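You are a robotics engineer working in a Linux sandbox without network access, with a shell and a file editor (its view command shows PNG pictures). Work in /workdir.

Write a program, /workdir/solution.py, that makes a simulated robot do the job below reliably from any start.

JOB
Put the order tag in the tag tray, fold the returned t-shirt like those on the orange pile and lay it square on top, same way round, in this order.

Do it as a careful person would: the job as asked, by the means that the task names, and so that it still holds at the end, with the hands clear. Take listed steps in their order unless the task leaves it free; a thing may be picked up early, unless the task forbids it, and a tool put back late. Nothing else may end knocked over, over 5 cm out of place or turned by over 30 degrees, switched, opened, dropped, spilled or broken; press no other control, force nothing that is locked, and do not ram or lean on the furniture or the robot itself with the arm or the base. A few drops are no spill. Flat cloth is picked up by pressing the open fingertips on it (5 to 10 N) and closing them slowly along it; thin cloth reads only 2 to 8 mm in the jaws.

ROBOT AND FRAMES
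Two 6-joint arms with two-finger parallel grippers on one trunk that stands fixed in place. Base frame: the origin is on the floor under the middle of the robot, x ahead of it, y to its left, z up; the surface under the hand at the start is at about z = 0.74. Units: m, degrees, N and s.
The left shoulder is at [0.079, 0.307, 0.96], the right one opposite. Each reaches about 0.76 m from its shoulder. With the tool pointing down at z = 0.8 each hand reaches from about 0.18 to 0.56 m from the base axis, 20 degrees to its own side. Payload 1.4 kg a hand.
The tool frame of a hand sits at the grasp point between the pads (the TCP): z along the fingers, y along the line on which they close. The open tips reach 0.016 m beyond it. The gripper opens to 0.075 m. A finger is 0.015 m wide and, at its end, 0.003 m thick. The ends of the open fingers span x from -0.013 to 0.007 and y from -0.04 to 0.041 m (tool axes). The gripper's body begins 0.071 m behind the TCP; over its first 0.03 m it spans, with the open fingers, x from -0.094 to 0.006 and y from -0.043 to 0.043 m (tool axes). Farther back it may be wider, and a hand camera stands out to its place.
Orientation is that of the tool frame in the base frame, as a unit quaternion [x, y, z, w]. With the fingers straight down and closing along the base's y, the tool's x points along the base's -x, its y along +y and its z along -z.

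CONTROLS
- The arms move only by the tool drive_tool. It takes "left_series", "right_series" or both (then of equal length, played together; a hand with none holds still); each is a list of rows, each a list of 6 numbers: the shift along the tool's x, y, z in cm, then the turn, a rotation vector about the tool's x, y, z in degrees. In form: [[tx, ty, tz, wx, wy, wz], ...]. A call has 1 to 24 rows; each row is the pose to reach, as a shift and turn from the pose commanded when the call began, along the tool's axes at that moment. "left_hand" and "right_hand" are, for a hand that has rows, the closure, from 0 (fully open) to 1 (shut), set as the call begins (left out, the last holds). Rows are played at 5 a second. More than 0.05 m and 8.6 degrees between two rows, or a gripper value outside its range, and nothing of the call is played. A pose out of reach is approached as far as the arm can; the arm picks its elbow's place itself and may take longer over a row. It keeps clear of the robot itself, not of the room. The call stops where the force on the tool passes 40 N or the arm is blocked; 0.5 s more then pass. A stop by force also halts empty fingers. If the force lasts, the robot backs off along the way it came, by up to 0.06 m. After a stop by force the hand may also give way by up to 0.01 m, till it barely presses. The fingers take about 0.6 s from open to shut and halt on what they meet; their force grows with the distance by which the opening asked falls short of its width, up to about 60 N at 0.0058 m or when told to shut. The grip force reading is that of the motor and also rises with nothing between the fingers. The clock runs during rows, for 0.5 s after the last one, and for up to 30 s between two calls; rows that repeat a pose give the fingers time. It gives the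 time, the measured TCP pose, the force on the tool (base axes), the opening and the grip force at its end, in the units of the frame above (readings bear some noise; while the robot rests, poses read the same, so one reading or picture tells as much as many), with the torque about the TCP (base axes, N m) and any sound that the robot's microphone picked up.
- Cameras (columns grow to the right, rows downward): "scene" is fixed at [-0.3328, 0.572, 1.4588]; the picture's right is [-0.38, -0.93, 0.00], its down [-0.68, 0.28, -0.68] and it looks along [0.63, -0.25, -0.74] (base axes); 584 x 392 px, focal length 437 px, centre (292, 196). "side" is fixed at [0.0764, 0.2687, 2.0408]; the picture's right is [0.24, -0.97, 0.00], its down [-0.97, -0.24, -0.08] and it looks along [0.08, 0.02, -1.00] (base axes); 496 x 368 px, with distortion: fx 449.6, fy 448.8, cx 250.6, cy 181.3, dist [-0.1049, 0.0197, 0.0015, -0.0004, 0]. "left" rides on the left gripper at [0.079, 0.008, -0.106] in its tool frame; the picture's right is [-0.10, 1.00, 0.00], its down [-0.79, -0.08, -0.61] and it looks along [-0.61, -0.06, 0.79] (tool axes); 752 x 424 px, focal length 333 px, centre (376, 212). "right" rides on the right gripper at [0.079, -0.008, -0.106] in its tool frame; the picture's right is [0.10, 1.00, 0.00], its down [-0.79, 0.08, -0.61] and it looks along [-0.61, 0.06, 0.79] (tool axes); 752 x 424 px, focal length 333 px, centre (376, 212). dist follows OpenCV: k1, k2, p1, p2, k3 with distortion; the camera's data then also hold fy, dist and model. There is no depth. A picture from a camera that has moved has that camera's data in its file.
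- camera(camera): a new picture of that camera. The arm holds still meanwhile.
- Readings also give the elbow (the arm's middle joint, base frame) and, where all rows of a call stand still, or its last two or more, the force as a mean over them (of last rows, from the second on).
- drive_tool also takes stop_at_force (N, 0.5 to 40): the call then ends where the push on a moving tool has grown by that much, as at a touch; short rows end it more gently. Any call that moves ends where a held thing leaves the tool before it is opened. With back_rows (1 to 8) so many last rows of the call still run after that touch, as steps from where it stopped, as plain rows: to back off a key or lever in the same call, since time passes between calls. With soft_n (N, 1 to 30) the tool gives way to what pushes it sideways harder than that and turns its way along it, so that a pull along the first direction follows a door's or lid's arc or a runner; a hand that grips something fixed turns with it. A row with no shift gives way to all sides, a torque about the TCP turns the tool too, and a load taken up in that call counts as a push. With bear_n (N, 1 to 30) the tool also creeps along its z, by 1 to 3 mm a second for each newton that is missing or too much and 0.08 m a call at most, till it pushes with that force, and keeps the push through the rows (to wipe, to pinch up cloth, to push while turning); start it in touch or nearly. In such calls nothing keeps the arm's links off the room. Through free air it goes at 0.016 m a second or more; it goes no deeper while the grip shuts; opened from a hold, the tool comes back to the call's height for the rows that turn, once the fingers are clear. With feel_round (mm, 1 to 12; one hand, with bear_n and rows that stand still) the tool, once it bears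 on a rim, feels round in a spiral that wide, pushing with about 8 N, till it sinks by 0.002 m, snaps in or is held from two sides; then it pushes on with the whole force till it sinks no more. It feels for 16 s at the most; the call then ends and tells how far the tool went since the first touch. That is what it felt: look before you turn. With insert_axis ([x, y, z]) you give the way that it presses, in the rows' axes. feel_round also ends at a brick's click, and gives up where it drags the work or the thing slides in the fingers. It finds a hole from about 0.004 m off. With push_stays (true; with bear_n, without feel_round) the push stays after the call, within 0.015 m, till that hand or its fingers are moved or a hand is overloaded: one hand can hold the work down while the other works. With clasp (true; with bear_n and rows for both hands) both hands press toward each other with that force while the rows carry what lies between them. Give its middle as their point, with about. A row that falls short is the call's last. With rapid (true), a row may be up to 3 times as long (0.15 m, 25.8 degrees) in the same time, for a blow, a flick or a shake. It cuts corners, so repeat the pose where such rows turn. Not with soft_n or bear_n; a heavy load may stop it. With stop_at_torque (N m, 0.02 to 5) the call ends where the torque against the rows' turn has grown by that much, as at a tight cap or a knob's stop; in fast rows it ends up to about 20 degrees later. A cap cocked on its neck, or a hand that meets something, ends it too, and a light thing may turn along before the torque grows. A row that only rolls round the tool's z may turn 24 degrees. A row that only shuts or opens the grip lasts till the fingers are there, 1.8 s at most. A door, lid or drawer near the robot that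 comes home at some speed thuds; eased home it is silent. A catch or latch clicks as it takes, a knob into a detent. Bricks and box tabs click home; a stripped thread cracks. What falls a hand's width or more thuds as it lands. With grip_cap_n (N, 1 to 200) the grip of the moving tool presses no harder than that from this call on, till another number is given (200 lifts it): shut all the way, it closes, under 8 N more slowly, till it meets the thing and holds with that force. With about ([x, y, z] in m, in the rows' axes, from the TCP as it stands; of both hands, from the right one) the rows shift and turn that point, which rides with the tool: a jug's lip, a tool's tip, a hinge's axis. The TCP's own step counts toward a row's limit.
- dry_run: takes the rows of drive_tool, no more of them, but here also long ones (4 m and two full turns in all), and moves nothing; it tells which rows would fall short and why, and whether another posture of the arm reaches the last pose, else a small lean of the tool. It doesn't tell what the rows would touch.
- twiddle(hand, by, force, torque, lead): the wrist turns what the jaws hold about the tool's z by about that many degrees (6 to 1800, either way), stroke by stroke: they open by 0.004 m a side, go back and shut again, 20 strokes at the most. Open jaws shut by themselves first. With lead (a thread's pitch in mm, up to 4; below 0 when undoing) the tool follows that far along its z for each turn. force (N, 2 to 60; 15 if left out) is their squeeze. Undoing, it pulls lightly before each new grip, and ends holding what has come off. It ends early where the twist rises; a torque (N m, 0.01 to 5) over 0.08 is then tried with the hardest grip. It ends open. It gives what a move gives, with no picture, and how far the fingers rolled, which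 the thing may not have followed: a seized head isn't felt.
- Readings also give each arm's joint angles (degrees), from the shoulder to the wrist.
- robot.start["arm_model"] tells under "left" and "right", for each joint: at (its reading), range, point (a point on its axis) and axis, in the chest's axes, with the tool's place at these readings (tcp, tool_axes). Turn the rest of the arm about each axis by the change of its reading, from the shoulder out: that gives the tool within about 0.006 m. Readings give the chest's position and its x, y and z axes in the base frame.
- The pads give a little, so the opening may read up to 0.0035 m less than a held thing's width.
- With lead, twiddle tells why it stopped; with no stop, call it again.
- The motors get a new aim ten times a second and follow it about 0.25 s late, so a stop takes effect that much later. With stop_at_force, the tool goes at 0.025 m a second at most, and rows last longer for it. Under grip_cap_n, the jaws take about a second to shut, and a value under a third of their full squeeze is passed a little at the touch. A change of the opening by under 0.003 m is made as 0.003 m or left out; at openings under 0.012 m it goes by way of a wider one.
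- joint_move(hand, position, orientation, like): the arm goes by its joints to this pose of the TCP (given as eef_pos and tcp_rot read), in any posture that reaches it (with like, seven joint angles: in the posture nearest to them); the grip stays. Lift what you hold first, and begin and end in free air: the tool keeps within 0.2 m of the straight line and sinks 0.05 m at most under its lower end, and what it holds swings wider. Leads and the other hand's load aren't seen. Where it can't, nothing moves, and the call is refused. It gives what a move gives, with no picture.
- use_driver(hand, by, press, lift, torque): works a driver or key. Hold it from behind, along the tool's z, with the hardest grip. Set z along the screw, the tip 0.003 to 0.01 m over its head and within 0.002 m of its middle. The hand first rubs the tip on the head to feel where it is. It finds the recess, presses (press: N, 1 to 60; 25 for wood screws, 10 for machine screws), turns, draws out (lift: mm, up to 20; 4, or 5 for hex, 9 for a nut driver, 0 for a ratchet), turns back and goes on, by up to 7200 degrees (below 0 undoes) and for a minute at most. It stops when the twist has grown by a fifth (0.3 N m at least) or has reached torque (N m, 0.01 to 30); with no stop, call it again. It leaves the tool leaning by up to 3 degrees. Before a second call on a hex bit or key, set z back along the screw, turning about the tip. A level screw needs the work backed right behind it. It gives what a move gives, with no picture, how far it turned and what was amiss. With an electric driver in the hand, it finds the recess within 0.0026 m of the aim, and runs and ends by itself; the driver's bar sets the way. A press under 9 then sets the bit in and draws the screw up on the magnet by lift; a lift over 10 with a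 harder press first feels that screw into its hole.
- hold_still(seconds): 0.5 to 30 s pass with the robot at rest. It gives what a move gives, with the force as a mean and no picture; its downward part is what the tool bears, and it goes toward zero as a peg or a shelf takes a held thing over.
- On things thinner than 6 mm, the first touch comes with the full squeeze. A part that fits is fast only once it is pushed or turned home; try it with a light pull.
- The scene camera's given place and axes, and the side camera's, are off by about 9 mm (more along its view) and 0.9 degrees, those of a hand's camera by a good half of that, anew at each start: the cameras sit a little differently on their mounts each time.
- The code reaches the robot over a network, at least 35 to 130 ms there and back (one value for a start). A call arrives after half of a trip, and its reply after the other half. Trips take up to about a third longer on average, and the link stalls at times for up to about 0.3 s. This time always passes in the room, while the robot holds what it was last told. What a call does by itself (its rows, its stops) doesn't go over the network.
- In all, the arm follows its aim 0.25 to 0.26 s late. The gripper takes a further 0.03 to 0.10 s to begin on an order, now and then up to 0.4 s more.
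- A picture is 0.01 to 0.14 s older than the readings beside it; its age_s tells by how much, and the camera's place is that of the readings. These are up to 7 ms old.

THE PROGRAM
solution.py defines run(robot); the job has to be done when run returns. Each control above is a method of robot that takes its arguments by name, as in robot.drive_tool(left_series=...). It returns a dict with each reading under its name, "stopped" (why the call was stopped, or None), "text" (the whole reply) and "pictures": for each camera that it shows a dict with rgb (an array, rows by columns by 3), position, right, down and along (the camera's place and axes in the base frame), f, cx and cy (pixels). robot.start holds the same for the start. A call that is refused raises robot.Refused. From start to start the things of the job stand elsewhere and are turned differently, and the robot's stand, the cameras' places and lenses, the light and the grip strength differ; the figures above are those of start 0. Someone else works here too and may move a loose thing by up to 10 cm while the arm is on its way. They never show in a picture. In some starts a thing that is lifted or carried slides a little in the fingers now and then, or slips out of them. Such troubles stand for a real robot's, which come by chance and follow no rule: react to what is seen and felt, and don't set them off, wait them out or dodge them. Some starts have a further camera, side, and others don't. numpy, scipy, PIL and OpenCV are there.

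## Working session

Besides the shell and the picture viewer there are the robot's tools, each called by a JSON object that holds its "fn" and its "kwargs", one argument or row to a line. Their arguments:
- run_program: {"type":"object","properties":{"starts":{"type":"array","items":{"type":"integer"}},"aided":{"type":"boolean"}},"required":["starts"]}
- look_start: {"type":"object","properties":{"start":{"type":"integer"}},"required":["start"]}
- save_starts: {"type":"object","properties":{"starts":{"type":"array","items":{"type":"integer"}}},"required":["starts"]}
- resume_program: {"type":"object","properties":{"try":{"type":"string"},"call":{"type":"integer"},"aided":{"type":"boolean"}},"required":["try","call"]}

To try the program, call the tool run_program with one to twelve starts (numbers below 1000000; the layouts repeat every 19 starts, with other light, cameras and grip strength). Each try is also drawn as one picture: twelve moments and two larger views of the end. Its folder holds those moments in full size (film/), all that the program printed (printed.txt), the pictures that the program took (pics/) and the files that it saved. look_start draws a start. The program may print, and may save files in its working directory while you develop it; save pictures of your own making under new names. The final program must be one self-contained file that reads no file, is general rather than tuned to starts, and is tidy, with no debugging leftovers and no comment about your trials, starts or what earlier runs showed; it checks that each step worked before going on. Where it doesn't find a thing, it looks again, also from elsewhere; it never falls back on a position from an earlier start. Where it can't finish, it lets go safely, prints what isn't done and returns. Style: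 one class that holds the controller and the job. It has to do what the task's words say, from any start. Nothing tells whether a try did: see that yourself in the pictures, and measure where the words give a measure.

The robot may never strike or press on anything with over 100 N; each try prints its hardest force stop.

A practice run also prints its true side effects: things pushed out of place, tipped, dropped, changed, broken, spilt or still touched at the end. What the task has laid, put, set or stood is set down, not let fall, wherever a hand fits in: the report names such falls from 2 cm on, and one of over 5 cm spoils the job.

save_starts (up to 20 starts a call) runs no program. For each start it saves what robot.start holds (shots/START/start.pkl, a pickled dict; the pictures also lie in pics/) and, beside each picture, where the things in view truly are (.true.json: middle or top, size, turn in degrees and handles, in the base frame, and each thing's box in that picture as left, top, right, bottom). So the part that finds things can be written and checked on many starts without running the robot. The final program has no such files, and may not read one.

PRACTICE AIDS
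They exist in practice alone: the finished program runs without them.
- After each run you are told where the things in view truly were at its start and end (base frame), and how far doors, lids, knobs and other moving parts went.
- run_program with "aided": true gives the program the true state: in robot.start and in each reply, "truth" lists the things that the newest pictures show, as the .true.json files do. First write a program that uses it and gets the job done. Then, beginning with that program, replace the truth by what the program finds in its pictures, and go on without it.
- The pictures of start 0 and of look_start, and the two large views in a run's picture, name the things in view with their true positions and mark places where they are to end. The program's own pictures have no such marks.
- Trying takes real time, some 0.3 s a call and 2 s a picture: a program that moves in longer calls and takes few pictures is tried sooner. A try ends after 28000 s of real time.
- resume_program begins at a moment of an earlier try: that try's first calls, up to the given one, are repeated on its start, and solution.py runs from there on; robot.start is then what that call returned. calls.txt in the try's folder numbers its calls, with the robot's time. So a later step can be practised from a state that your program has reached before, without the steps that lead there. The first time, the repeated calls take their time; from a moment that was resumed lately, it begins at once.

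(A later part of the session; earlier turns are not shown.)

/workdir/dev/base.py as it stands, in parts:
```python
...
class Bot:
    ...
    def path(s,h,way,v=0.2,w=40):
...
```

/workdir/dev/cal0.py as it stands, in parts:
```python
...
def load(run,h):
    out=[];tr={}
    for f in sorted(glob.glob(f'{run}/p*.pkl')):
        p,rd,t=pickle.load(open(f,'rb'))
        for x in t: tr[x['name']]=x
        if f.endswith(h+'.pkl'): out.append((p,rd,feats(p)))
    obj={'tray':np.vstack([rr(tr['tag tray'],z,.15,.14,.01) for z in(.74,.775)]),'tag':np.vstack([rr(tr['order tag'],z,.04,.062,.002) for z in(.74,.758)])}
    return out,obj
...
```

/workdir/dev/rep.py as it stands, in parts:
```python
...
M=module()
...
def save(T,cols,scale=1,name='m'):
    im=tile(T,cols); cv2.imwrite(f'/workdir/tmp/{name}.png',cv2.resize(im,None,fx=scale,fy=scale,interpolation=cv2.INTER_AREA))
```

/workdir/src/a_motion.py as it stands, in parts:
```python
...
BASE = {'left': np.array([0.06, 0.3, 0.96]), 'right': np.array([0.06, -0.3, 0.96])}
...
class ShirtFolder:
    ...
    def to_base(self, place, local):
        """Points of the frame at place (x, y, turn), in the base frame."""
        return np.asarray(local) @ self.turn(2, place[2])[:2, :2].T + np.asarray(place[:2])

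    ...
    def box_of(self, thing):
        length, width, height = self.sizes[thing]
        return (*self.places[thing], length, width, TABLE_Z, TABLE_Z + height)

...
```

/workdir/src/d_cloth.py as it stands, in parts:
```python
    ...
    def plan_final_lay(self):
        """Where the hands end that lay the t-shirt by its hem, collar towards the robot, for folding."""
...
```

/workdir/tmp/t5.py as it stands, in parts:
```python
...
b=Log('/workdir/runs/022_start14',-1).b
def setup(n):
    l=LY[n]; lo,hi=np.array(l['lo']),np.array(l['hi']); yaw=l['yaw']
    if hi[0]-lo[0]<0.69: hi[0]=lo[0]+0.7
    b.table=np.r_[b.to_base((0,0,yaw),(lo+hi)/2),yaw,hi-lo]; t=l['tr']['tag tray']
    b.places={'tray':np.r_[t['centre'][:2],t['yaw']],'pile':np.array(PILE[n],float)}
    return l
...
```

View /workdir/tmp/m.png

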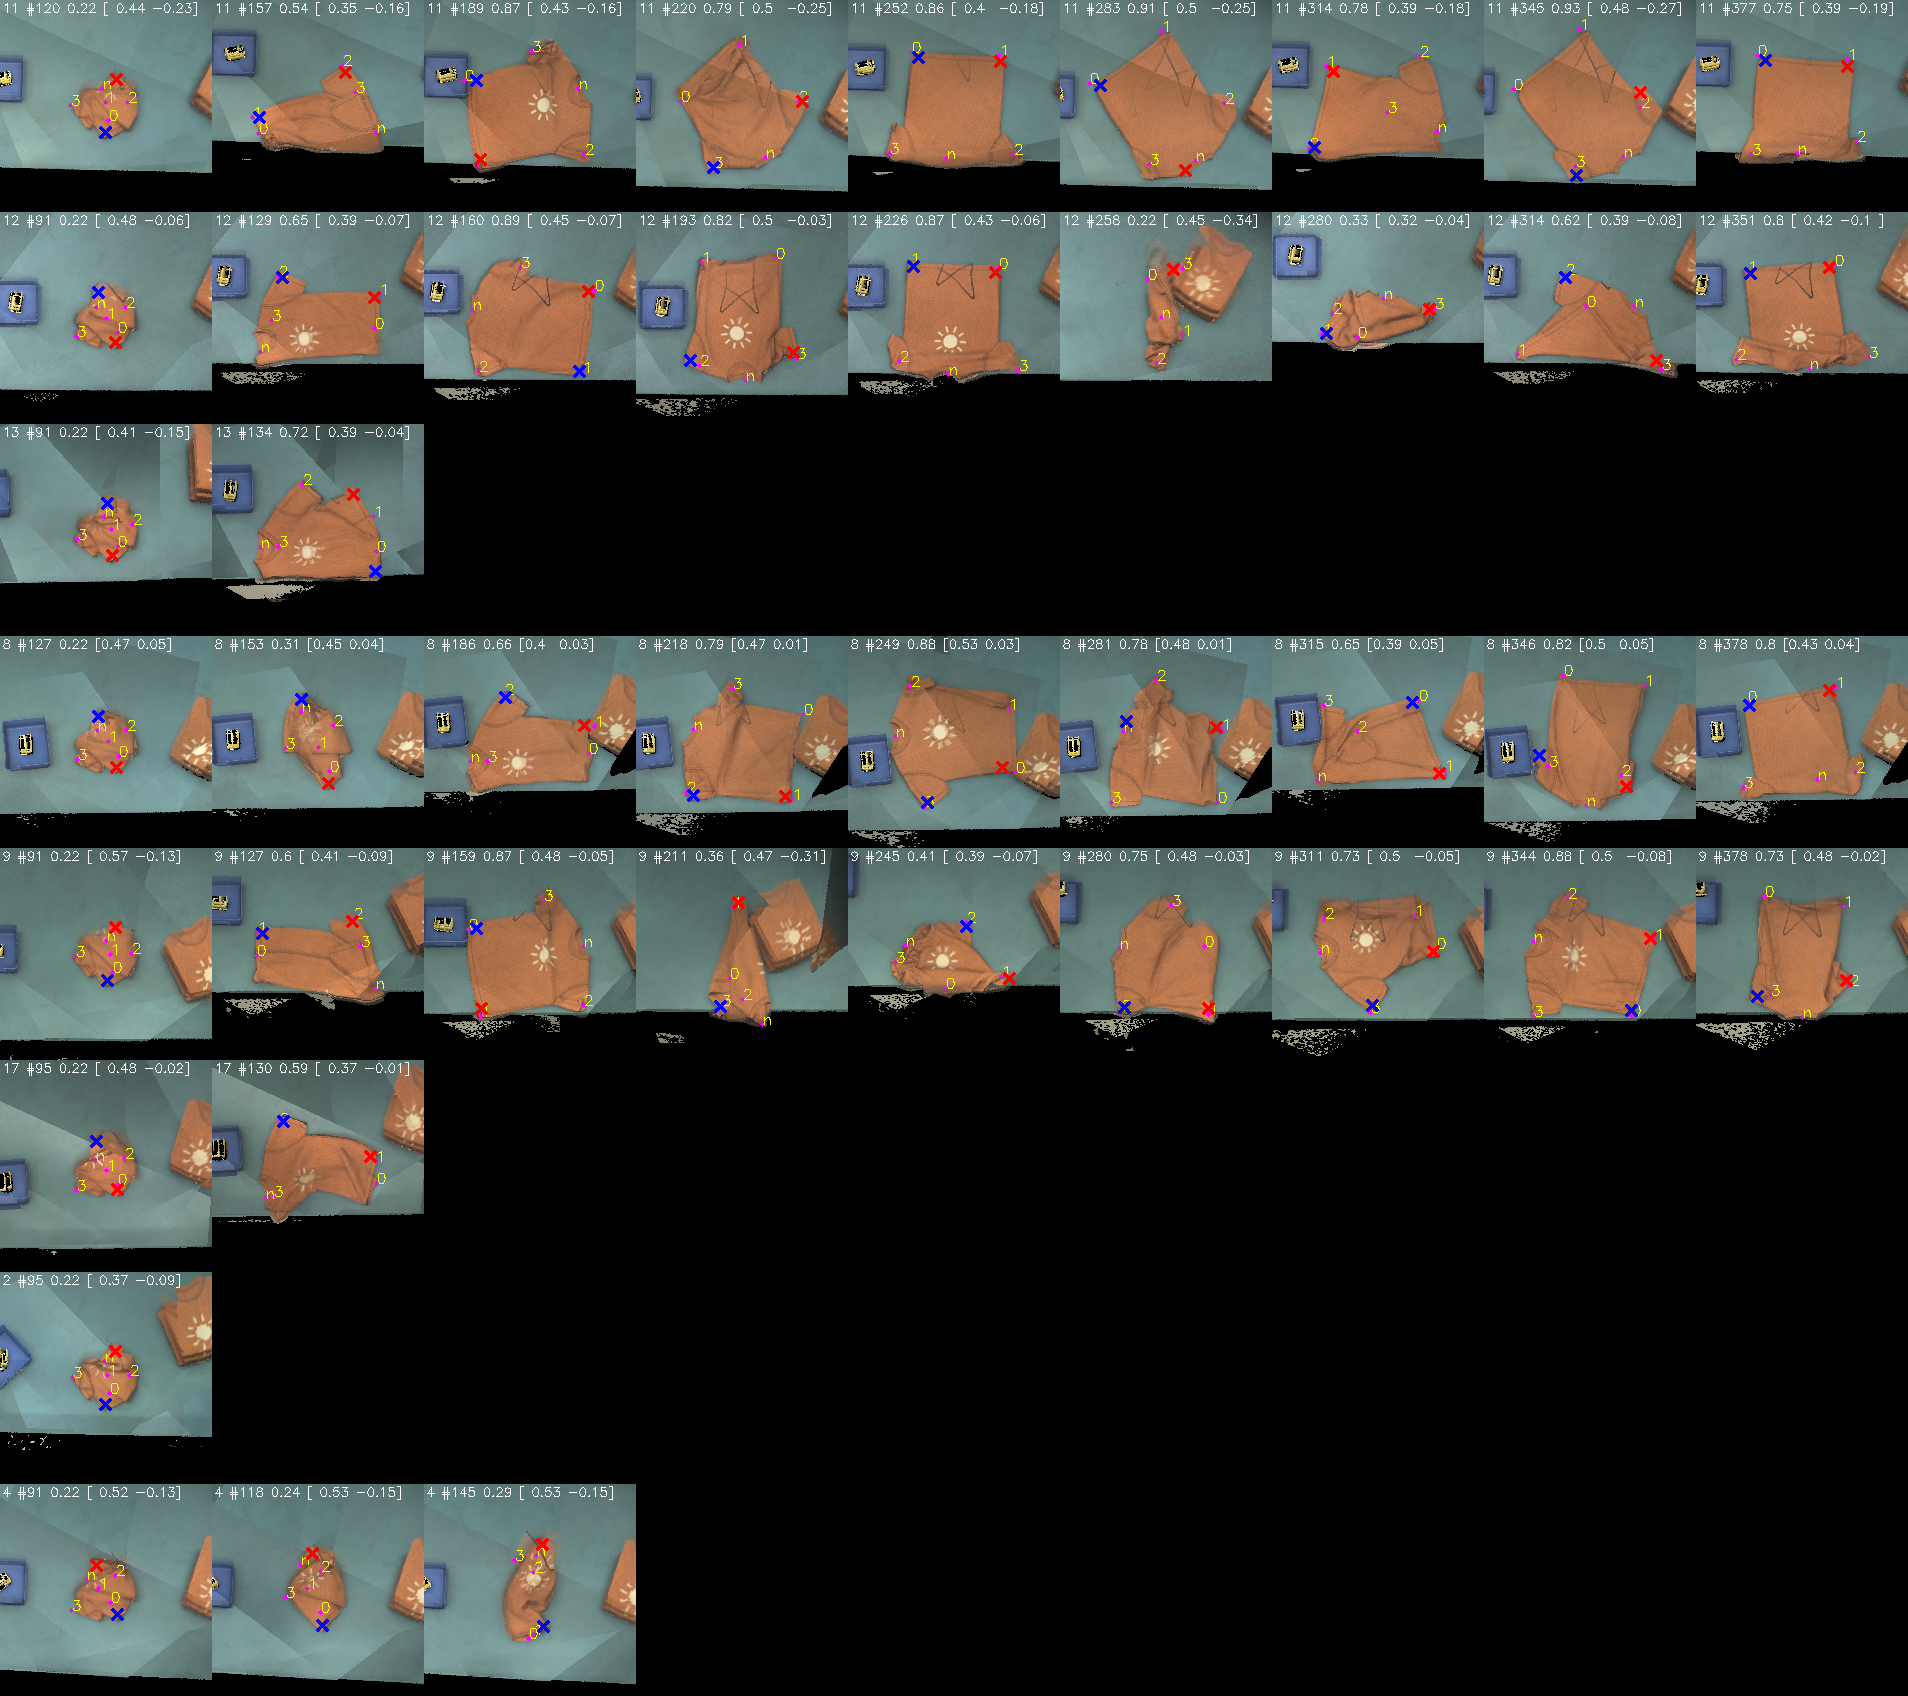

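```bash
cd /workdir/dev; export OMP_NUM_THREADS=1; cat ../tmp/t8.py; cat fake.py | head -60; python - <<'E'
import pickle,numpy as np
np.set_printoptions(precision=3,suppress=True,linewidth=200)
L=pickle.load(open('/workdir/tmp/layouts.pkl','rb')); 
for k,v in (L.items() if isinstance(L,dict) else enumerate(L)): print(k,v)
E
```

```text
import sys; sys.path.insert(0,'/workdir/tmp')
from t5 import *
def synth(poly):
    grid=b.grid((-0.1,-0.9),(1.0,0.8),M.CELL); px=np.round((poly-grid[0,0])/M.CELL).astype(np.int32)[:,::-1]
    mask=cv2.fillPoly(np.zeros(grid.shape[:2],'u1'),[np.ascontiguousarray(px)],1)>0; o=max(b.outlines(mask),key=len)
    return dict(grid=grid,mask=mask,points=grid[mask],outline=grid[o[:,1],o[:,0]],middle=grid[mask].mean(0),area=mask.sum()*M.CELL**2,height=.005,print=np.zeros((0,2)))
tl=lambda p:round(np.degrees(np.arccos(-p[1][2,2])))
if __name__=='__main__':
  for n in map(int,sys.argv[1:]):
    setup(n); t=time.time(); end=b.plan_final_lay(); p=np.r_[b.to_base(end,(0.012,0)),end[2]+180]; sh=synth(b.to_base(p,M.SHIRT)); out=[]
    b.fold_over=lambda ways,*a:out.append(''.join(f"{h[0]}{tl(w[0])}" for h,w in ways.items())) or True
    for side in (1,-1): k=len(out); b.fold_side(sh,p,side,M.FOLD_AT); len(out)>k or out.append('NONE')
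    st=synth(b.to_base(p,M.STRIP)); b.fold_half(st,p) or out.append('NOHALF')
    pk=np.r_[b.to_base(p,(0.085,0)),end[2],.22,.183]; ps=synth(b.to_base(pk,np.array([(1,1),(1,-1),(-1,-1),(-1,1)])*[.11,.0915]))
    legs=[]
    def drag(h,way): legs.append(h[0]+str(max(map(tl,way)))); 
    ps0=b.plan_slide
    def plan(g):
        r=M.ShirtFolder.plan_slide(b,g)
        if r: b.places['pile']=g.copy(); legs.append(np.round(g[:2],2).tolist())
        return r
    b.plan_slide=plan; b.drag_pile=drag; b.track_pile=lambda *a:None; home=b.places['pile'].copy()
    ok=b.slide_pile(np.r_[b.to_base(pk,(-.26,0)),pk[2]],[pk,b.box_of('tray')]); w=b.plan_carry(ps,pk); cnt=[]
    def push(move):
        place=b.places['pile']; contact,normal=b.to_base(place,move[:2]),place[2]+move[2]
        stroke,back=b.to_base((0,0,place[2]),move[3:5]),-0.03*b.direction(normal)
        for hand in sorted(M.HANDS,key=lambda h:-b.push_margin(h,place,move)):
            poses=b.push_poses([contact+back,contact,contact+1.1*stroke],normal,lambda p,q,r:b.reaches(hand,*p) and b.reaches(hand,*q) and b.reaches(hand,*r,['tray']))
            if poses and b.lean(hand,poses[0][0]+0.09*M.UP,poses[0][1]):
                b.places['pile']=np.r_[b.to_base(place,move[5:7]),place[2]+move[7]]; cnt.append(hand[0]+str(round(100*np.linalg.norm(stroke)))); return True
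        cnt.append('x'); return False
    b.push_pile=push; b.load_pile(True); hm=b.push_home(home); b.load_pile(False)
    print(n,'end',end,'clr %.3f room %.3f'%(b.clearance(sh['outline']).min(),-b.outside(b.table,sh['outline']).max()),out,'slide',ok,legs,'carry',w and [tl(x[-1]) for x in w.values()],'home',hm,''.join(cnt),b.places['pile']-home,round(time.time()-t),flush=True)
"""kinematic stand-in for the robot, to check that the code runs"""
import sys,pickle,numpy as np,importlib.util,os,cv2
from scipy.spatial.transform import Rotation as Rot
def module():
    spec=importlib.util.spec_from_file_location('sol','/workdir/solution.py'); m=importlib.util.module_from_spec(spec); spec.loader.exec_module(m); return m
class Fake:
    class Refused(Exception): pass
    def __init__(s,start): s.start=start; s.r=dict(start); s.t=0
    def drive_tool(s,**k):
        for h in('left','right'):
            if h+'_series' in k:
                rows=np.array(k[h+'_series']); assert 1<=len(rows)<=24
                f=3 if k.get('rapid') else 1; A=np.vstack([np.zeros(6),rows])
                assert np.linalg.norm(np.diff(A[:,:3],axis=0),axis=1).max()<=5*f
                R=Rot.from_rotvec(A[:,3:],degrees=True); assert np.degrees((R[:-1].inv()*R[1:]).magnitude()).max()<=8.6*f
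                R0=Rot.from_quat(s.r[h+'_tcp_rot']); s.r[h+'_eef_pos']=np.array(s.r[h+'_eef_pos'])+R0.apply(rows[-1,:3]/100); s.r[h+'_tcp_rot']=(R0*R[-1]).as_quat(); n=len(rows)
        s.r['time_s']+=n/5+.5; s.r['stopped']=None; return dict(s.r)
    def camera(s,camera): return dict(s.r,pictures={camera:s.start['pictures'][camera]})
if __name__=='__main__':
    m=module(); os.chdir('/workdir/tmp')
    for n in sys.argv[1:]:
        m.run(Fake(pickle.load(open(f'/workdir/shots/{n}/start.pkl','rb')))); print(open('trace.txt').read())
0 {'yaw': np.float64(46.0), 'lo': array([ 0.216, -0.807]), 'hi': array([0.938, 0.541]), 'tr': {'order tag': {'name': 'order tag', 'centre': [0.007, 0.515, 0.749], 'size': [0.04, 0.062, 0.018], 'yaw': 1.0, 'tilt': 0, 'foot_top_z': [0.74, 0.758], 'box': [156, 207, 180, 225]}, 'tray': {'name': 'tray', 'top': [0.163, 0.573, 0.744], 'size': [0.144, 0.134], 'yaw': -45.0}, 'returned t-shirt': {'name': 'returned t-shirt', 'centre': [0.397, 0.339, 0.762], 'corners': [[0.322, 0.256, 0.755], [0.46, 0.267, 0.757], [0.461, 0.43, 0.751], [0.281, 0.395, 0.746]], 'top_z': 0.805, 'own_corners': [[0.373, 0.289, 0.743], [0.397, 0.346, 0.742], [0.462, 0.311, 0.741], [0.291, 0.401, 0.742]], 'lies_open': 0.22, 'neck': [0.411, 0.395, 0.742], 'box': [235, 68, 297, 138]}, 'tag tray': {'name': 'tag tray', 'centre': [0.163, 0.573, 0.757], 'size': [0.15, 0.14, 0.035], 'yaw': -45.0, 'tilt': 0, 'foot_top_z': [0.74, 0.775], 'box': [128, 125, 195, 192]}, 'folded orange t-shirt': {'name': 'folded orange t-shirt', 'centre': [0.654, 0.029, 0.792], 'size': [0.189, 0.229, 0.021], 'yaw': -69.0, 'tilt': 0, 'foot_top_z': [0.782, 0.802], 'box': [349, 2, 418, 79]}}}
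1 {'yaw': np.float64(-45.0), 'lo': array([ 0.261, -0.697]), 'hi': array([0.993, 0.608]), 'tr': {'order tag': {'name': 'order tag', 'centre': [0.455, -0.061, 0.749], 'size': [0.04, 0.062, 0.018], 'yaw': 67.0, 'tilt': 0, 'foot_top_z': [0.74, 0.758], 'box': [259, 173, 282, 199]}, 'tray': {'name': 'tray', 'top': [0.6, -0.139, 0.744], 'size': [0.144, 0.134], 'yaw': 154.0}, 'returned t-shirt': {'name': 'returned t-shirt', 'centre': [0.317, -0.415, 0.762], 'corners': [[0.227, -0.349, 0.755], [0.252, -0.485, 0.756], [0.414, -0.468, 0.751], [0.36, -0.294, 0.745]], 'top_z': 0.805, 'own_corners': [[0.265, -0.396, 0.743], [0.324, -0.414, 0.742], [0.297, -0.482, 0.741], [0.367, -0.303, 0.742]], 'lies_open': 0.22, 'neck': [0.374, -0.423, 0.742], 'box': [362, 201, 454, 279]}, 'folded orange t-shirt': {'name': 'folded orange t-shirt', 'centre': [0.177, -0.623, 0.792], 'size': [0.189, 0.229, 0.021], 'yaw': -102.0, 'tilt': 0, 'foot_top_z': [0.782, 0.802], 'box': [485, 270, 507, 339]}, 'tag tray': {'name': 'tag tray', 'centre': [0.6, -0.139, 0.757], 'size': [0.15, 0.14, 0.035], 'yaw': 154.0, 'tilt': 0, 'foot_top_z': [0.74, 0.775], 'box': [265, 104, 333, 169]}}}
2 {'yaw': np.float64(0.0), 'lo': array([ 0.17 , -0.635]), 'hi': array([0.896, 0.57 ]), 'tr': {'order tag': {'name': 'order tag', 'centre': [0.246, 0.316, 0.749], 'size': [0.04, 0.062, 0.018], 'yaw': -34.0, 'tilt': 0, 'foot_top_z': [0.74, 0.758], 'box': [243, 120, 265, 143]}, 'tray': {'name': 'tray', 'top': [0.426, 0.266, 0.744], 'size': [0.144, 0.134], 'yaw': -46.0}, 'returned t-shirt': {'name': 'returned t-shirt', 'centre': [0.374, -0.103, 0.762], 'corners': [[0.265, -0.079, 0.755], [0.343, -0.193, 0.757], [0.484, -0.113, 0.75], [0.365, 0.026, 0.745]], 'top_z': 0.805, 'own_corners': [[0.319, -0.106, 0.743], [0.38, -0.099, 0.742], [0.382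, -0.173, 0.741], [0.375, 0.02, 0.742]], 'lies_open': 0.22, 'neck': [0.429, -0.087, 0.742], 'box': [249, 240, 326, 311]}, 'tag tray': {'name': 'tag tray', 'centre': [0.426, 0.266, 0.757], 'size': [0.15, 0.14, 0.035], 'yaw': -46.0, 'tilt': 0, 'foot_top_z': [0.74, 0.775], 'box': [280, 119, 347, 185]}}}
3 {'yaw': np.float64(-3.0), 'lo': array([ 0.269, -0.853]), 'hi': array([1.043, 0.536]), 'tr': {'order tag': {'name': 'order tag', 'centre': [0.508, 0.039, 0.749], 'size': [0.04, 0.062, 0.018], 'yaw': 97.0, 'tilt': 0, 'foot_top_z': [0.74, 0.758], 'box': [216, 216, 246, 247]}, 'tray': {'name': 'tray', 'top': [0.57, 0.19, 0.744], 'size': [0.144, 0.134], 'yaw': -90.0}, 'returned t-shirt': {'name': 'returned t-shirt', 'centre': [0.52, -0.23, 0.762], 'corners': [[0.427, -0.292, 0.755], [0.563, -0.315, 0.757], [0.603, -0.157, 0.751], [0.421, -0.148, 0.746]], 'top_z': 0.805, 'own_corners': [[0.484, -0.273, 0.743], [0.521, -0.223, 0.742], [0.576, -0.273, 0.741], [0.432, -0.145, 0.742]], 'lies_open': 0.22, 'neck': [0.547, -0.179, 0.742], 'box': [112, 106, 208, 195]}, 'tag tray': {'name': 'tag tray', 'centre': [0.57, 0.19, 0.757], 'size': [0.15, 0.14, 0.035], 'yaw': -90.0, 'tilt': 0, 'foot_top_z': [0.74, 0.775], 'box': [209, 256, 302, 351]}}}
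4 {'yaw': np.float64(0.5), 'lo': array([ 0.217, -0.825]), 'hi': array([0.925, 0.575]), 'tr': {'order tag': {'name': 'order tag', 'centre': [0.39, 0.147, 0.749], 'size': [0.04, 0.062, 0.018], 'yaw': 71.0, 'tilt': 0, 'foot_top_z': [0.74, 0.758], 'box': [279, 192, 301, 220]}, 'tray': {'name': 'tray', 'top': [0.52, 0.24, 0.744], 'size': [0.144, 0.134], 'yaw': -90.0}, 'returned t-shirt': {'name': 'returned t-shirt', 'centre': [0.519, -0.112, 0.762], 'corners': [[0.417, -0.158, 0.755], [0.547, -0.203, 0.757], [0.614, -0.054, 0.751], [0.435, -0.015, 0.746]], 'top_z': 0.805, 'own_corners': [[0.477, -0.148, 0.743], [0.522, -0.106, 0.742], [0.567, -0.164, 0.741], [0.447, -0.013, 0.742]], 'lies_open': 0.22, 'neck': [0.554, -0.067, 0.742], 'box': [145, 254, 250, 363]}, 'tag tray': {'name': 'tag tray', 'centre': [0.52, 0.24, 0.757], 'size': [0.15, 0.14, 0.035], 'yaw': -90.0, 'tilt': 0, 'foot_top_z': [0.74, 0.775], 'box': [311, 197, 405, 285]}}}
5 {'yaw': np.float64(1.5), 'lo': array([ 0.223, -0.942]), 'hi': array([1.038, 0.443]), 'tr': {'order tag': {'name': 'order tag', 'centre': [0.308, -0.063, 0.749], 'size': [0.04, 0.062, 0.018], 'yaw': -10.0, 'tilt': 0, 'foot_top_z': [0.74, 0.758], 'box': [222, 184, 246, 205]}, 'tray': {'name': 'tray', 'top': [0.406, 0.225, 0.744], 'size': [0.144, 0.134], 'yaw': -5.0}, 'returned t-shirt': {'name': 'returned t-shirt', 'centre': [0.447, -0.23, 0.762], 'corners': [[0.337, -0.211, 0.755], [0.42, -0.322, 0.757], [0.558, -0.235, 0.751], [0.432, -0.102, 0.745]], 'top_z': 0.805, 'own_corners': [[0.392, -0.236, 0.743], [0.453, -0.226, 0.742], [0.458, -0.299, 0.741], [0.443, -0.107, 0.742]], 'lies_open': 0.22, 'neck': [0.502, -0.212, 0.742], 'box': [128, 175, 203, 242]}, 'tag tray': {'name': 'tag tray', 'centre': [0.406, 0.225, 0.757], 'size': [0.15, 0.14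, 0.035], 'yaw': -5.0, 'tilt': 0, 'foot_top_z': [0.74, 0.775], 'box': [275, 231, 344, 302]}, 'folded orange t-shirt': {'name': 'folded orange t-shirt', 'centre': [0.497, -0.552, 0.792], 'size': [0.189, 0.229, 0.021], 'yaw': -106.0, 'tilt': 0, 'foot_top_z': [0.782, 0.802], 'box': [20, 134, 103, 213]}}}
6 {'yaw': np.float64(-42.0), 'lo': array([ 0.304, -0.812]), 'hi': array([1.036, 0.516]), 'tr': {'order tag': {'name': 'order tag', 'centre': [0.358, -0.201, 0.749], 'size': [0.04, 0.062, 0.018], 'yaw': -40.0, 'tilt': 0, 'foot_top_z': [0.74, 0.758], 'box': [239, 201, 268, 222]}, 'tray': {'name': 'tray', 'top': [0.611, -0.144, 0.744], 'size': [0.144, 0.134], 'yaw': 47.0}, 'returned t-shirt': {'name': 'returned t-shirt', 'centre': [0.305, -0.424, 0.762], 'corners': [[0.206, -0.371, 0.755], [0.25, -0.502, 0.757], [0.409, -0.463, 0.75], [0.331, -0.297, 0.745]], 'top_z': 0.805, 'own_corners': [[0.251, -0.412, 0.743], [0.312, -0.421, 0.742], [0.294, -0.493, 0.741], [0.339, -0.305, 0.742]], 'lies_open': 0.22, 'neck': [0.363, -0.423, 0.742], 'box': [113, 200, 213, 299]}, 'tag tray': {'name': 'tag tray', 'centre': [0.611, -0.144, 0.757], 'size': [0.15, 0.14, 0.035], 'yaw': 47.0, 'tilt': 0, 'foot_top_z': [0.74, 0.775], 'box': [307, 250, 384, 327]}}}
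7 {'yaw': np.float64(45.0), 'lo': array([ 0.237, -0.803]), 'hi': array([1.004, 0.58 ]), 'tr': {'order tag': {'name': 'order tag', 'centre': [0.062, 0.477, 0.749], 'size': [0.04, 0.062, 0.018], 'yaw': 97.0, 'tilt': 0, 'foot_top_z': [0.74, 0.758], 'box': [281, 97, 309, 129]}, 'tray': {'name': 'tray', 'top': [0.163, 0.573, 0.744], 'size': [0.144, 0.134], 'yaw': -45.0}, 'returned t-shirt': {'name': 'returned t-shirt', 'centre': [0.438, 0.234, 0.762], 'corners': [[0.385, 0.136, 0.755], [0.516, 0.18, 0.757], [0.477, 0.338, 0.75], [0.311, 0.26, 0.745]], 'top_z': 0.805, 'own_corners': [[0.426, 0.18, 0.743], [0.436, 0.241, 0.742], [0.507, 0.223, 0.741], [0.319, 0.268, 0.742]], 'lies_open': 0.22, 'neck': [0.437, 0.292, 0.742], 'box': [206, 253, 312, 357]}, 'tag tray': {'name': 'tag tray', 'centre': [0.163, 0.573, 0.757], 'size': [0.15, 0.14, 0.035], 'yaw': -45.0, 'tilt': 0, 'foot_top_z': [0.74, 0.775], 'box': [312, 94, 394, 179]}, 'folded orange t-shirt': {'name': 'folded orange t-shirt', 'centre': [0.661, 0.065, 0.792], 'size': [0.189, 0.229, 0.021], 'yaw': -13.0, 'tilt': 0, 'foot_top_z': [0.782, 0.802]}}}
8 {'yaw': np.float64(1.0), 'lo': array([ 0.218, -0.646]), 'hi': array([0.932, 0.595]), 'tr': {'order tag': {'name': 'order tag', 'centre': [0.288, 0.207, 0.749], 'size': [0.04, 0.062, 0.018], 'yaw': -154.0, 'tilt': 0, 'foot_top_z': [0.74, 0.758], 'box': [225, 152, 256, 186]}, 'tray': {'name': 'tray', 'top': [0.456, 0.311, 0.744], 'size': [0.144, 0.134], 'yaw': -175.0}, 'returned t-shirt': {'name': 'returned t-shirt', 'centre': [0.469, 0.04, 0.762], 'corners': [[0.361, 0.01, 0.755], [0.484, -0.054, 0.757], [0.571, 0.084, 0.751], [0.4, 0.149, 0.745]], 'top_z': 0.805, 'own_corners': [[0.422, 0.011, 0.743], [0.472, 0.046, 0.742], [0.509, -0.017, 0.741], [0.411, 0.149, 0.742]], 'lies_open':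 0.22, 'neck': [0.51, 0.081, 0.742], 'box': [291, 182, 387, 286]}, 'tag tray': {'name': 'tag tray', 'centre': [0.456, 0.311, 0.757], 'size': [0.15, 0.14, 0.035], 'yaw': -175.0, 'tilt': 0, 'foot_top_z': [0.74, 0.775], 'box': [273, 76, 353, 150]}, 'folded orange t-shirt': {'name': 'folded orange t-shirt', 'centre': [0.457, -0.297, 0.792], 'size': [0.189, 0.229, 0.021], 'yaw': -120.0, 'tilt': 0, 'foot_top_z': [0.782, 0.802], 'box': [320, 350, 401, 375]}}}
9 {'yaw': np.float64(0.0), 'lo': array([ 0.265, -0.795]), 'hi': array([0.985, 0.51 ]), 'tr': {'order tag': {'name': 'order tag', 'centre': [0.377, 0.306, 0.749], 'size': [0.04, 0.062, 0.018], 'yaw': -157.0, 'tilt': 0, 'foot_top_z': [0.74, 0.758], 'box': [182, 168, 212, 194]}, 'tray': {'name': 'tray', 'top': [0.57, 0.24, 0.744], 'size': [0.144, 0.134], 'yaw': -90.0}, 'returned t-shirt': {'name': 'returned t-shirt', 'centre': [0.564, -0.151, 0.762], 'corners': [[0.455, -0.128, 0.755], [0.534, -0.241, 0.757], [0.675, -0.159, 0.75], [0.553, -0.023, 0.746]], 'top_z': 0.805, 'own_corners': [[0.509, -0.155, 0.743], [0.57, -0.147, 0.742], [0.573, -0.22, 0.741], [0.563, -0.028, 0.742]], 'lies_open': 0.22, 'neck': [0.619, -0.134, 0.742], 'box': [335, 240, 436, 340]}, 'tag tray': {'name': 'tag tray', 'centre': [0.57, 0.24, 0.757], 'size': [0.15, 0.14, 0.035], 'yaw': -90.0, 'tilt': 0, 'foot_top_z': [0.74, 0.775], 'box': [239, 121, 319, 197]}}}
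10 {'yaw': np.float64(-2.5), 'lo': array([ 0.227, -0.699]), 'hi': array([0.995, 0.678]), 'tr': {'order tag': {'name': 'order tag', 'centre': [0.348, 0.186, 0.749], 'size': [0.04, 0.062, 0.018], 'yaw': 33.0, 'tilt': 0, 'foot_top_z': [0.74, 0.758], 'box': [248, 162, 272, 194]}, 'tray': {'name': 'tray', 'top': [0.52, 0.34, 0.744], 'size': [0.144, 0.134], 'yaw': -90.0}, 'returned t-shirt': {'name': 'returned t-shirt', 'centre': [0.501, 0.033, 0.762], 'corners': [[0.389, 0.032, 0.755], [0.49, -0.062, 0.757], [0.611, 0.048, 0.75], [0.464, 0.156, 0.745]], 'top_z': 0.805, 'own_corners': [[0.448, 0.017, 0.743], [0.506, 0.038, 0.742], [0.524, -0.033, 0.741], [0.475, 0.153, 0.742]], 'lies_open': 0.22, 'neck': [0.552, 0.061, 0.742], 'box': [252, 209, 361, 320]}, 'tag tray': {'name': 'tag tray', 'centre': [0.52, 0.34, 0.757], 'size': [0.15, 0.14, 0.035], 'yaw': -90.0, 'tilt': 0, 'foot_top_z': [0.74, 0.775], 'box': [318, 98, 401, 182]}, 'folded orange t-shirt': {'name': 'folded orange t-shirt', 'centre': [0.549, -0.314, 0.792], 'size': [0.189, 0.229, 0.021], 'yaw': -63.0, 'tilt': 0, 'foot_top_z': [0.782, 0.802]}}}
11 {'yaw': np.float64(-5.0), 'lo': array([ 0.201, -0.846]), 'hi': array([1.03 , 0.619]), 'tr': {'order tag': {'name': 'order tag', 'centre': [0.348, -0.02, 0.749], 'size': [0.04, 0.062, 0.018], 'yaw': -177.0, 'tilt': 0, 'foot_top_z': [0.74, 0.758], 'box': [228, 198, 262, 227]}, 'tray': {'name': 'tray', 'top': [0.52, 0.14, 0.744], 'size': [0.144, 0.134], 'yaw': -90.0}, 'returned t-shirt': {'name': 'returned t-shirt', 'centre': [0.444, -0.234, 0.762], 'corners': [[0.335, -0.212, 0.755], [0.414, -0.325, 0.757], [0.555, -0.242, 0.751], [0.432, -0.106, 0.746]], 'top_z': 0.805, 'own_corners': [[0.389, -0.239, 0.743], [0.45, -0.23, 0.742], [0.453, -0.304, 0.741], [0.443, -0.111, 0.742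]], 'lies_open': 0.22, 'neck': [0.499, -0.217, 0.742], 'box': [122, 243, 224, 350]}, 'tag tray': {'name': 'tag tray', 'centre': [0.52, 0.14, 0.757], 'size': [0.15, 0.14, 0.035], 'yaw': -90.0, 'tilt': 0, 'foot_top_z': [0.74, 0.775], 'box': [302, 213, 396, 303]}}}
12 {'yaw': np.float64(0.0), 'lo': array([ 0.21, -0.89]), 'hi': array([0.98 , 0.505]), 'tr': {'order tag': {'name': 'order tag', 'centre': [0.342, 0.293, 0.749], 'size': [0.04, 0.062, 0.018], 'yaw': 46.0, 'tilt': 0, 'foot_top_z': [0.74, 0.758], 'box': [245, 264, 264, 288]}, 'tray': {'name': 'tray', 'top': [0.52, 0.24, 0.744], 'size': [0.144, 0.134], 'yaw': -90.0}, 'returned t-shirt': {'name': 'returned t-shirt', 'centre': [0.477, -0.071, 0.762], 'corners': [[0.37, -0.102, 0.755], [0.493, -0.165, 0.757], [0.578, -0.026, 0.75], [0.407, 0.037, 0.745]], 'top_z': 0.805, 'own_corners': [[0.43, -0.1, 0.743], [0.48, -0.064, 0.742], [0.518, -0.128, 0.741], [0.418, 0.037, 0.742]], 'lies_open': 0.22, 'neck': [0.518, -0.03, 0.742], 'box': [246, 110, 319, 187]}, 'tag tray': {'name': 'tag tray', 'centre': [0.52, 0.24, 0.757], 'size': [0.15, 0.14, 0.035], 'yaw': -90.0, 'tilt': 0, 'foot_top_z': [0.74, 0.775], 'box': [177, 189, 244, 259]}}}
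13 {'yaw': np.float64(-1.0), 'lo': array([ 0.211, -0.704]), 'hi': array([0.954, 0.535]), 'tr': {'order tag': {'name': 'order tag', 'centre': [0.33, 0.279, 0.749], 'size': [0.04, 0.062, 0.018], 'yaw': -76.0, 'tilt': 0, 'foot_top_z': [0.74, 0.758], 'box': [252, 142, 274, 160]}, 'tray': {'name': 'tray', 'top': [0.52, 0.24, 0.744], 'size': [0.144, 0.134], 'yaw': -90.0}, 'returned t-shirt': {'name': 'returned t-shirt', 'centre': [0.403, -0.171, 0.762], 'corners': [[0.291, -0.173, 0.755], [0.394, -0.266, 0.757], [0.513, -0.155, 0.751], [0.364, -0.049, 0.745]], 'top_z': 0.805, 'own_corners': [[0.35, -0.188, 0.743], [0.408, -0.166, 0.742], [0.427, -0.237, 0.741], [0.376, -0.052, 0.742]], 'lies_open': 0.22, 'neck': [0.453, -0.143, 0.742], 'box': [249, 258, 329, 339]}, 'ear plug box': {'name': 'ear plug box', 'centre': [0.38, 0.773, 0.783], 'size': [0.052, 0.052, 0.086], 'yaw': -88.0, 'tilt': 0, 'foot_top_z': [0.74, 0.826], 'box': [270, -6, 288, 24]}, 'tag tray': {'name': 'tag tray', 'centre': [0.52, 0.24, 0.757], 'size': [0.15, 0.14, 0.035], 'yaw': -90.0, 'tilt': 0, 'foot_top_z': [0.74, 0.775], 'box': [303, 137, 352, 188]}}}
14 {'yaw': np.float64(2.0), 'lo': array([ 0.214, -0.802]), 'hi': array([0.988, 0.494]), 'tr': {'order tag': {'name': 'order tag', 'centre': [0.307, 0.264, 0.749], 'size': [0.04, 0.062, 0.018], 'yaw': -46.0, 'tilt': 0, 'foot_top_z': [0.74, 0.758], 'box': [230, 143, 251, 166]}, 'tray': {'name': 'tray', 'top': [0.52, 0.24, 0.744], 'size': [0.144, 0.134], 'yaw': -90.0}, 'returned t-shirt': {'name': 'returned t-shirt', 'centre': [0.52, -0.15, 0.762], 'corners': [[0.409, -0.135, 0.755], [0.496, -0.242, 0.756], [0.631, -0.151, 0.75], [0.5, -0.023, 0.745]], 'top_z': 0.805, 'own_corners': [[0.465, -0.158, 0.743], [0.525, -0.146, 0.742], [0.533, -0.219, 0.741], [0.51,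 -0.027, 0.741]], 'lies_open': 0.22, 'neck': [0.574, -0.13, 0.742], 'box': [311, 229, 390, 306]}, 'tag tray': {'name': 'tag tray', 'centre': [0.52, 0.24, 0.757], 'size': [0.15, 0.14, 0.035], 'yaw': -90.0, 'tilt': 0, 'foot_top_z': [0.74, 0.775], 'box': [282, 117, 341, 173]}, 'folded orange t-shirt': {'name': 'folded orange t-shirt', 'centre': [0.431, -0.463, 0.792], 'size': [0.189, 0.229, 0.021], 'yaw': -66.0, 'tilt': 0, 'foot_top_z': [0.782, 0.802], 'box': [331, 347, 387, 375]}}}
15 {'yaw': np.float64(-0.5), 'lo': array([ 0.176, -0.734]), 'hi': array([0.898, 0.485]), 'tr': {'order tag': {'name': 'order tag', 'centre': [0.422, 0.035, 0.749], 'size': [0.04, 0.062, 0.018], 'yaw': 90.0, 'tilt': 0, 'foot_top_z': [0.74, 0.758], 'box': [211, 150, 233, 170]}, 'tray': {'name': 'tray', 'top': [0.47, 0.19, 0.744], 'size': [0.144, 0.134], 'yaw': -90.0}, 'returned t-shirt': {'name': 'returned t-shirt', 'centre': [0.434, -0.149, 0.762], 'corners': [[0.338, -0.205, 0.755], [0.472, -0.236, 0.757], [0.522, -0.081, 0.75], [0.34, -0.061, 0.745]], 'top_z': 0.805, 'own_corners': [[0.396, -0.189, 0.743], [0.436, -0.142, 0.742], [0.487, -0.195, 0.741], [0.352, -0.058, 0.742]], 'lies_open': 0.22, 'neck': [0.464, -0.1, 0.742], 'box': [216, 86, 283, 149]}, 'ear plug box': {'name': 'ear plug box', 'centre': [0.33, 0.723, 0.783], 'size': [0.052, 0.052, 0.086], 'yaw': -88.0, 'tilt': 0, 'foot_top_z': [0.74, 0.826], 'box': [101, 367, 130, 378]}, 'tag tray': {'name': 'tag tray', 'centre': [0.47, 0.19, 0.757], 'size': [0.15, 0.14, 0.035], 'yaw': -90.0, 'tilt': 0, 'foot_top_z': [0.74, 0.775], 'box': [150, 161, 213, 222]}, 'gauze box': {'name': 'gauze box', 'centre': [0.51, 0.723, 0.787], 'size': [0.052, 0.052, 0.094], 'yaw': -88.0, 'tilt': 0, 'foot_top_z': [0.74, 0.834], 'box': [51, 322, 76, 349]}, 'loose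 tea box': {'name': 'loose tea box', 'centre': [0.33, 0.809, 0.786], 'size': [0.052, 0.052, 0.092], 'yaw': -90.0, 'tilt': 0, 'foot_top_z': [0.74, 0.832]}}}
16 {'yaw': np.float64(-6.0), 'lo': array([ 0.182, -0.769]), 'hi': array([0.98, 0.72]), 'tr': {'order tag': {'name': 'order tag', 'centre': [0.368, 0.208, 0.749], 'size': [0.04, 0.062, 0.018], 'yaw': 31.0, 'tilt': 0, 'foot_top_z': [0.74, 0.758], 'box': [217, 248, 231, 271]}, 'tray': {'name': 'tray', 'top': [0.52, 0.24, 0.744], 'size': [0.144, 0.134], 'yaw': -90.0}, 'returned t-shirt': {'name': 'returned t-shirt', 'centre': [0.528, -0.106, 0.762], 'corners': [[0.422, -0.139, 0.755], [0.546, -0.199, 0.757], [0.629, -0.059, 0.751], [0.456, 0.001, 0.746]], 'top_z': 0.805, 'own_corners': [[0.482, -0.136, 0.743], [0.531, -0.099, 0.742], [0.57, -0.162, 0.741], [0.468, 0.001, 0.742]], 'lies_open': 0.22, 'neck': [0.568, -0.064, 0.742], 'box': [196, 107, 271, 181]}, 'tag tray': {'name': 'tag tray', 'centre': [0.52, 0.24, 0.757], 'size': [0.15, 0.14, 0.035], 'yaw': -90.0, 'tilt': 0, 'foot_top_z': [0.74, 0.775], 'box': [135, 205, 206, 276]}, 'folded orange t-shirt': {'name': 'folded orange t-shirt', 'centre': [0.461, -0.491, 0.792], 'size': [0.189, 0.229, 0.021], 'yaw': -69.0, 'tilt': 0, 'foot_top_z': [0.782, 0.802], 'box': [281, 12, 358, 73]}}}
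17 {'yaw': np.float64(-0.5), 'lo': array([ 0.175, -0.628]), 'hi': array([0.871, 0.613]), 'tr': {'order tag': {'name': 'order tag', 'centre': [0.266, 0.247, 0.749], 'size': [0.04, 0.062, 0.018], 'yaw': 110.0, 'tilt': 0, 'foot_top_z': [0.74, 0.758], 'box': [256, 136, 279, 153]}, 'tray': {'name': 'tray', 'top': [0.399, 0.319, 0.744], 'size': [0.144, 0.134], 'yaw': -87.0}, 'returned t-shirt': {'name': 'returned t-shirt', 'centre': [0.462, -0.024, 0.762], 'corners': [[0.356, -0.06, 0.755], [0.482, -0.117, 0.757], [0.561, 0.026, 0.75], [0.386, 0.081, 0.746]], 'top_z': 0.805, 'own_corners': [[0.416, -0.055, 0.743], [0.464, -0.017, 0.742], [0.505, -0.079, 0.741], [0.398, 0.082, 0.742]], 'lies_open': 0.22, 'neck': [0.5, 0.019, 0.742], 'box': [241, 215, 321, 295]}, 'tag tray': {'name': 'tag tray', 'centre': [0.399, 0.319, 0.757], 'size': [0.15, 0.14, 0.035], 'yaw': -87.0, 'tilt': 0, 'foot_top_z': [0.74, 0.775], 'box': [287, 129, 352, 179]}}}
18 {'yaw': np.float64(2.0), 'lo': array([ 0.244, -0.893]), 'hi': array([0.991, 0.473]), 'tr': {'order tag': {'name': 'order tag', 'centre': [0.334, 0.178, 0.749], 'size': [0.04, 0.062, 0.018], 'yaw': -40.0, 'tilt': 0, 'foot_top_z': [0.74, 0.758], 'box': [283, 234, 303, 258]}, 'tray': {'name': 'tray', 'top': [0.514, 0.204, 0.744], 'size': [0.144, 0.134], 'yaw': -177.0}, 'returned t-shirt': {'name': 'returned t-shirt', 'centre': [0.466, -0.232, 0.762], 'corners': [[0.356, -0.252, 0.755], [0.472, -0.327, 0.757], [0.572, -0.198, 0.75], [0.408, -0.117, 0.745]], 'top_z': 0.805, 'own_corners': [[0.417, -0.257, 0.743], [0.47, -0.226, 0.742], [0.5, -0.293, 0.741], [0.419, -0.118, 0.742]], 'lies_open': 0.22, 'neck': [0.511, -0.196, 0.742], 'box': [175, 94, 243, 161]}, 'tag tray': {'name': 'tag tray', 'centre': [0.514, 0.204, 0.757], 'size': [0.15, 0.14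, 0.035], 'yaw': -177.0, 'tilt': 0, 'foot_top_z': [0.74, 0.775], 'box': [200, 240, 268, 306]}}}
```

```bash
cd /workdir/dev; export OMP_NUM_THREADS=1; cat ../tmp/t5.py | head -30; cat > ../tmp/t13.py <<'E'
import sys; sys.path.insert(0,'/workdir/tmp')
from t8 import *
def base(n,res=.0045):
    im=np.zeros((260,380,3),'u1'); px=lambda p:np.round(np.stack([(0.8-np.asarray(p)[...,1])/res,(1.0-np.asarray(p)[...,0])/res],-1)).astype(np.int32)
    rect=lambda B:px(b.to_base(B,np.array([[1,1],[1,-1],[-1,-1],[-1,1]])*np.array(B[3:5])/2))
    cv2.fillPoly(im,[rect(b.table)],(110,110,60)); cv2.fillPoly(im,[rect(M.MOUNTING_PLATE)],(90,90,90))
    for t,c in(('tray',(255,80,0)),('pile',(0,110,255))): cv2.fillPoly(im,[rect(b.box_of(t))],c)
    p=b.places['pile']; cv2.arrowedLine(im,px(p[:2]),px(b.to_base(p,(.1,0))),(255,255,255))
    for h in M.HANDS: cv2.circle(im,px(M.BASE[h][:2]),int(.635/res),(0,255,0))
    cv2.putText(im,str(n),(2,14),0,.5,(255,255,255)); return im,px,rect
if __name__=='__main__':
    T=[]
    for n in range(19):
        setup(n); im,px,rect=base(n); e=b.plan_final_lay(); cv2.polylines(im,[px(b.to_base(np.r_[b.to_base(e,(.015,0)),e[2]+180],M.SHIRT))],True,(255,255,255)); T.append(im)
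    save(T,5)
E
python ../tmp/t13.py
```

```text
import sys,time; sys.path.insert(0,'/workdir/dev')
from rep import *
LY=pickle.load(open('/workdir/tmp/layouts.pkl','rb'))
PILE={0:(0.654,0.029,21),1:(0.177,-0.623,-12),2:(0.542,-0.374,22),3:(0.542,-0.622,-25),4:(0.552,-0.478,-18),5:(0.497,-0.552,-16),6:(0.092,-0.699,-58),7:(0.661,0.065,77),8:(0.457,-0.297,-30),9:(0.526,-0.443,24),10:(0.549,-0.314,27),11:(0.512,-0.617,-28),12:(0.559,-0.476,-29),13:(0.595,-0.529,0),14:(0.431,-0.463,24),15:(0.409,-0.625,-25),16:(0.461,-0.491,21),17:(0.509,-0.346,-21),18:(0.58,-0.548,26)}
b=Log('/workdir/runs/022_start14',-1).b
def setup(n):
    l=LY[n]; lo,hi=np.array(l['lo']),np.array(l['hi']); yaw=l['yaw']
    if hi[0]-lo[0]<0.69: hi[0]=lo[0]+0.7
    b.table=np.r_[b.to_base((0,0,yaw),(lo+hi)/2),yaw,hi-lo]; t=l['tr']['tag tray']
    b.places={'tray':np.r_[t['centre'][:2],t['yaw']],'pile':np.array(PILE[n],float)}
    return l
if __name__=='__main__':
  rng=np.random.default_rng(0)
  for n in map(int,sys.argv[1:]):
    setup(n); t=time.time(); end=b.plan_final_lay(); pk=b.to_base(end,(-0.30,0)); home=b.places['pile'].copy()
    def push(move):
        place=b.places['pile']; contact,normal=b.to_base(place,move[:2]),place[2]+move[2]
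        stroke,back=b.to_base((0,0,place[2]),move[3:5]),-0.03*b.direction(normal)
        for hand in sorted(M.HANDS,key=lambda h:-b.push_margin(h,place,move)):
            poses=b.push_poses(hand,[contact+back,contact,contact+1.1*stroke],normal,b.reaches)
            if poses and b.lean(hand,poses[0][0]+0.09*M.UP,poses[0][1]):
                b.places['pile']=np.r_[b.to_base(place,move[5:7]*rng.uniform(.8,1.05)+rng.normal(0,.003,2)),place[2]+move[7]*rng.uniform(.9,1.5)+rng.normal(0,3)]; cnt.append(hand[0]); return True
        cnt.append('x'); return False
    b.push_pile=push; b.track_pile=lambda *a:None
    cnt=[]; m=b.slide_pile(b.beyond_both_hands,0.004,[b.box_of('tray'),(*pk,end[2],0.22,0.19)])
    print(n,'end',end,'in',''.join(cnt),round(m,3),b.places['pile'],round(time.time()-t)); cnt=[]
    miss=lambda p:np.linalg.norm(p[:,:2]-home[:2],axis=1)+0.0015*np.abs(b.wrap(p[:,2]-home[2]))
    m=b.slide_pile(miss,0.02,[b.box_of('tray')]); print('    back',''.join(cnt),round(m,3),b.places['pile']-home,round(time.time()-t),flush=True)
```

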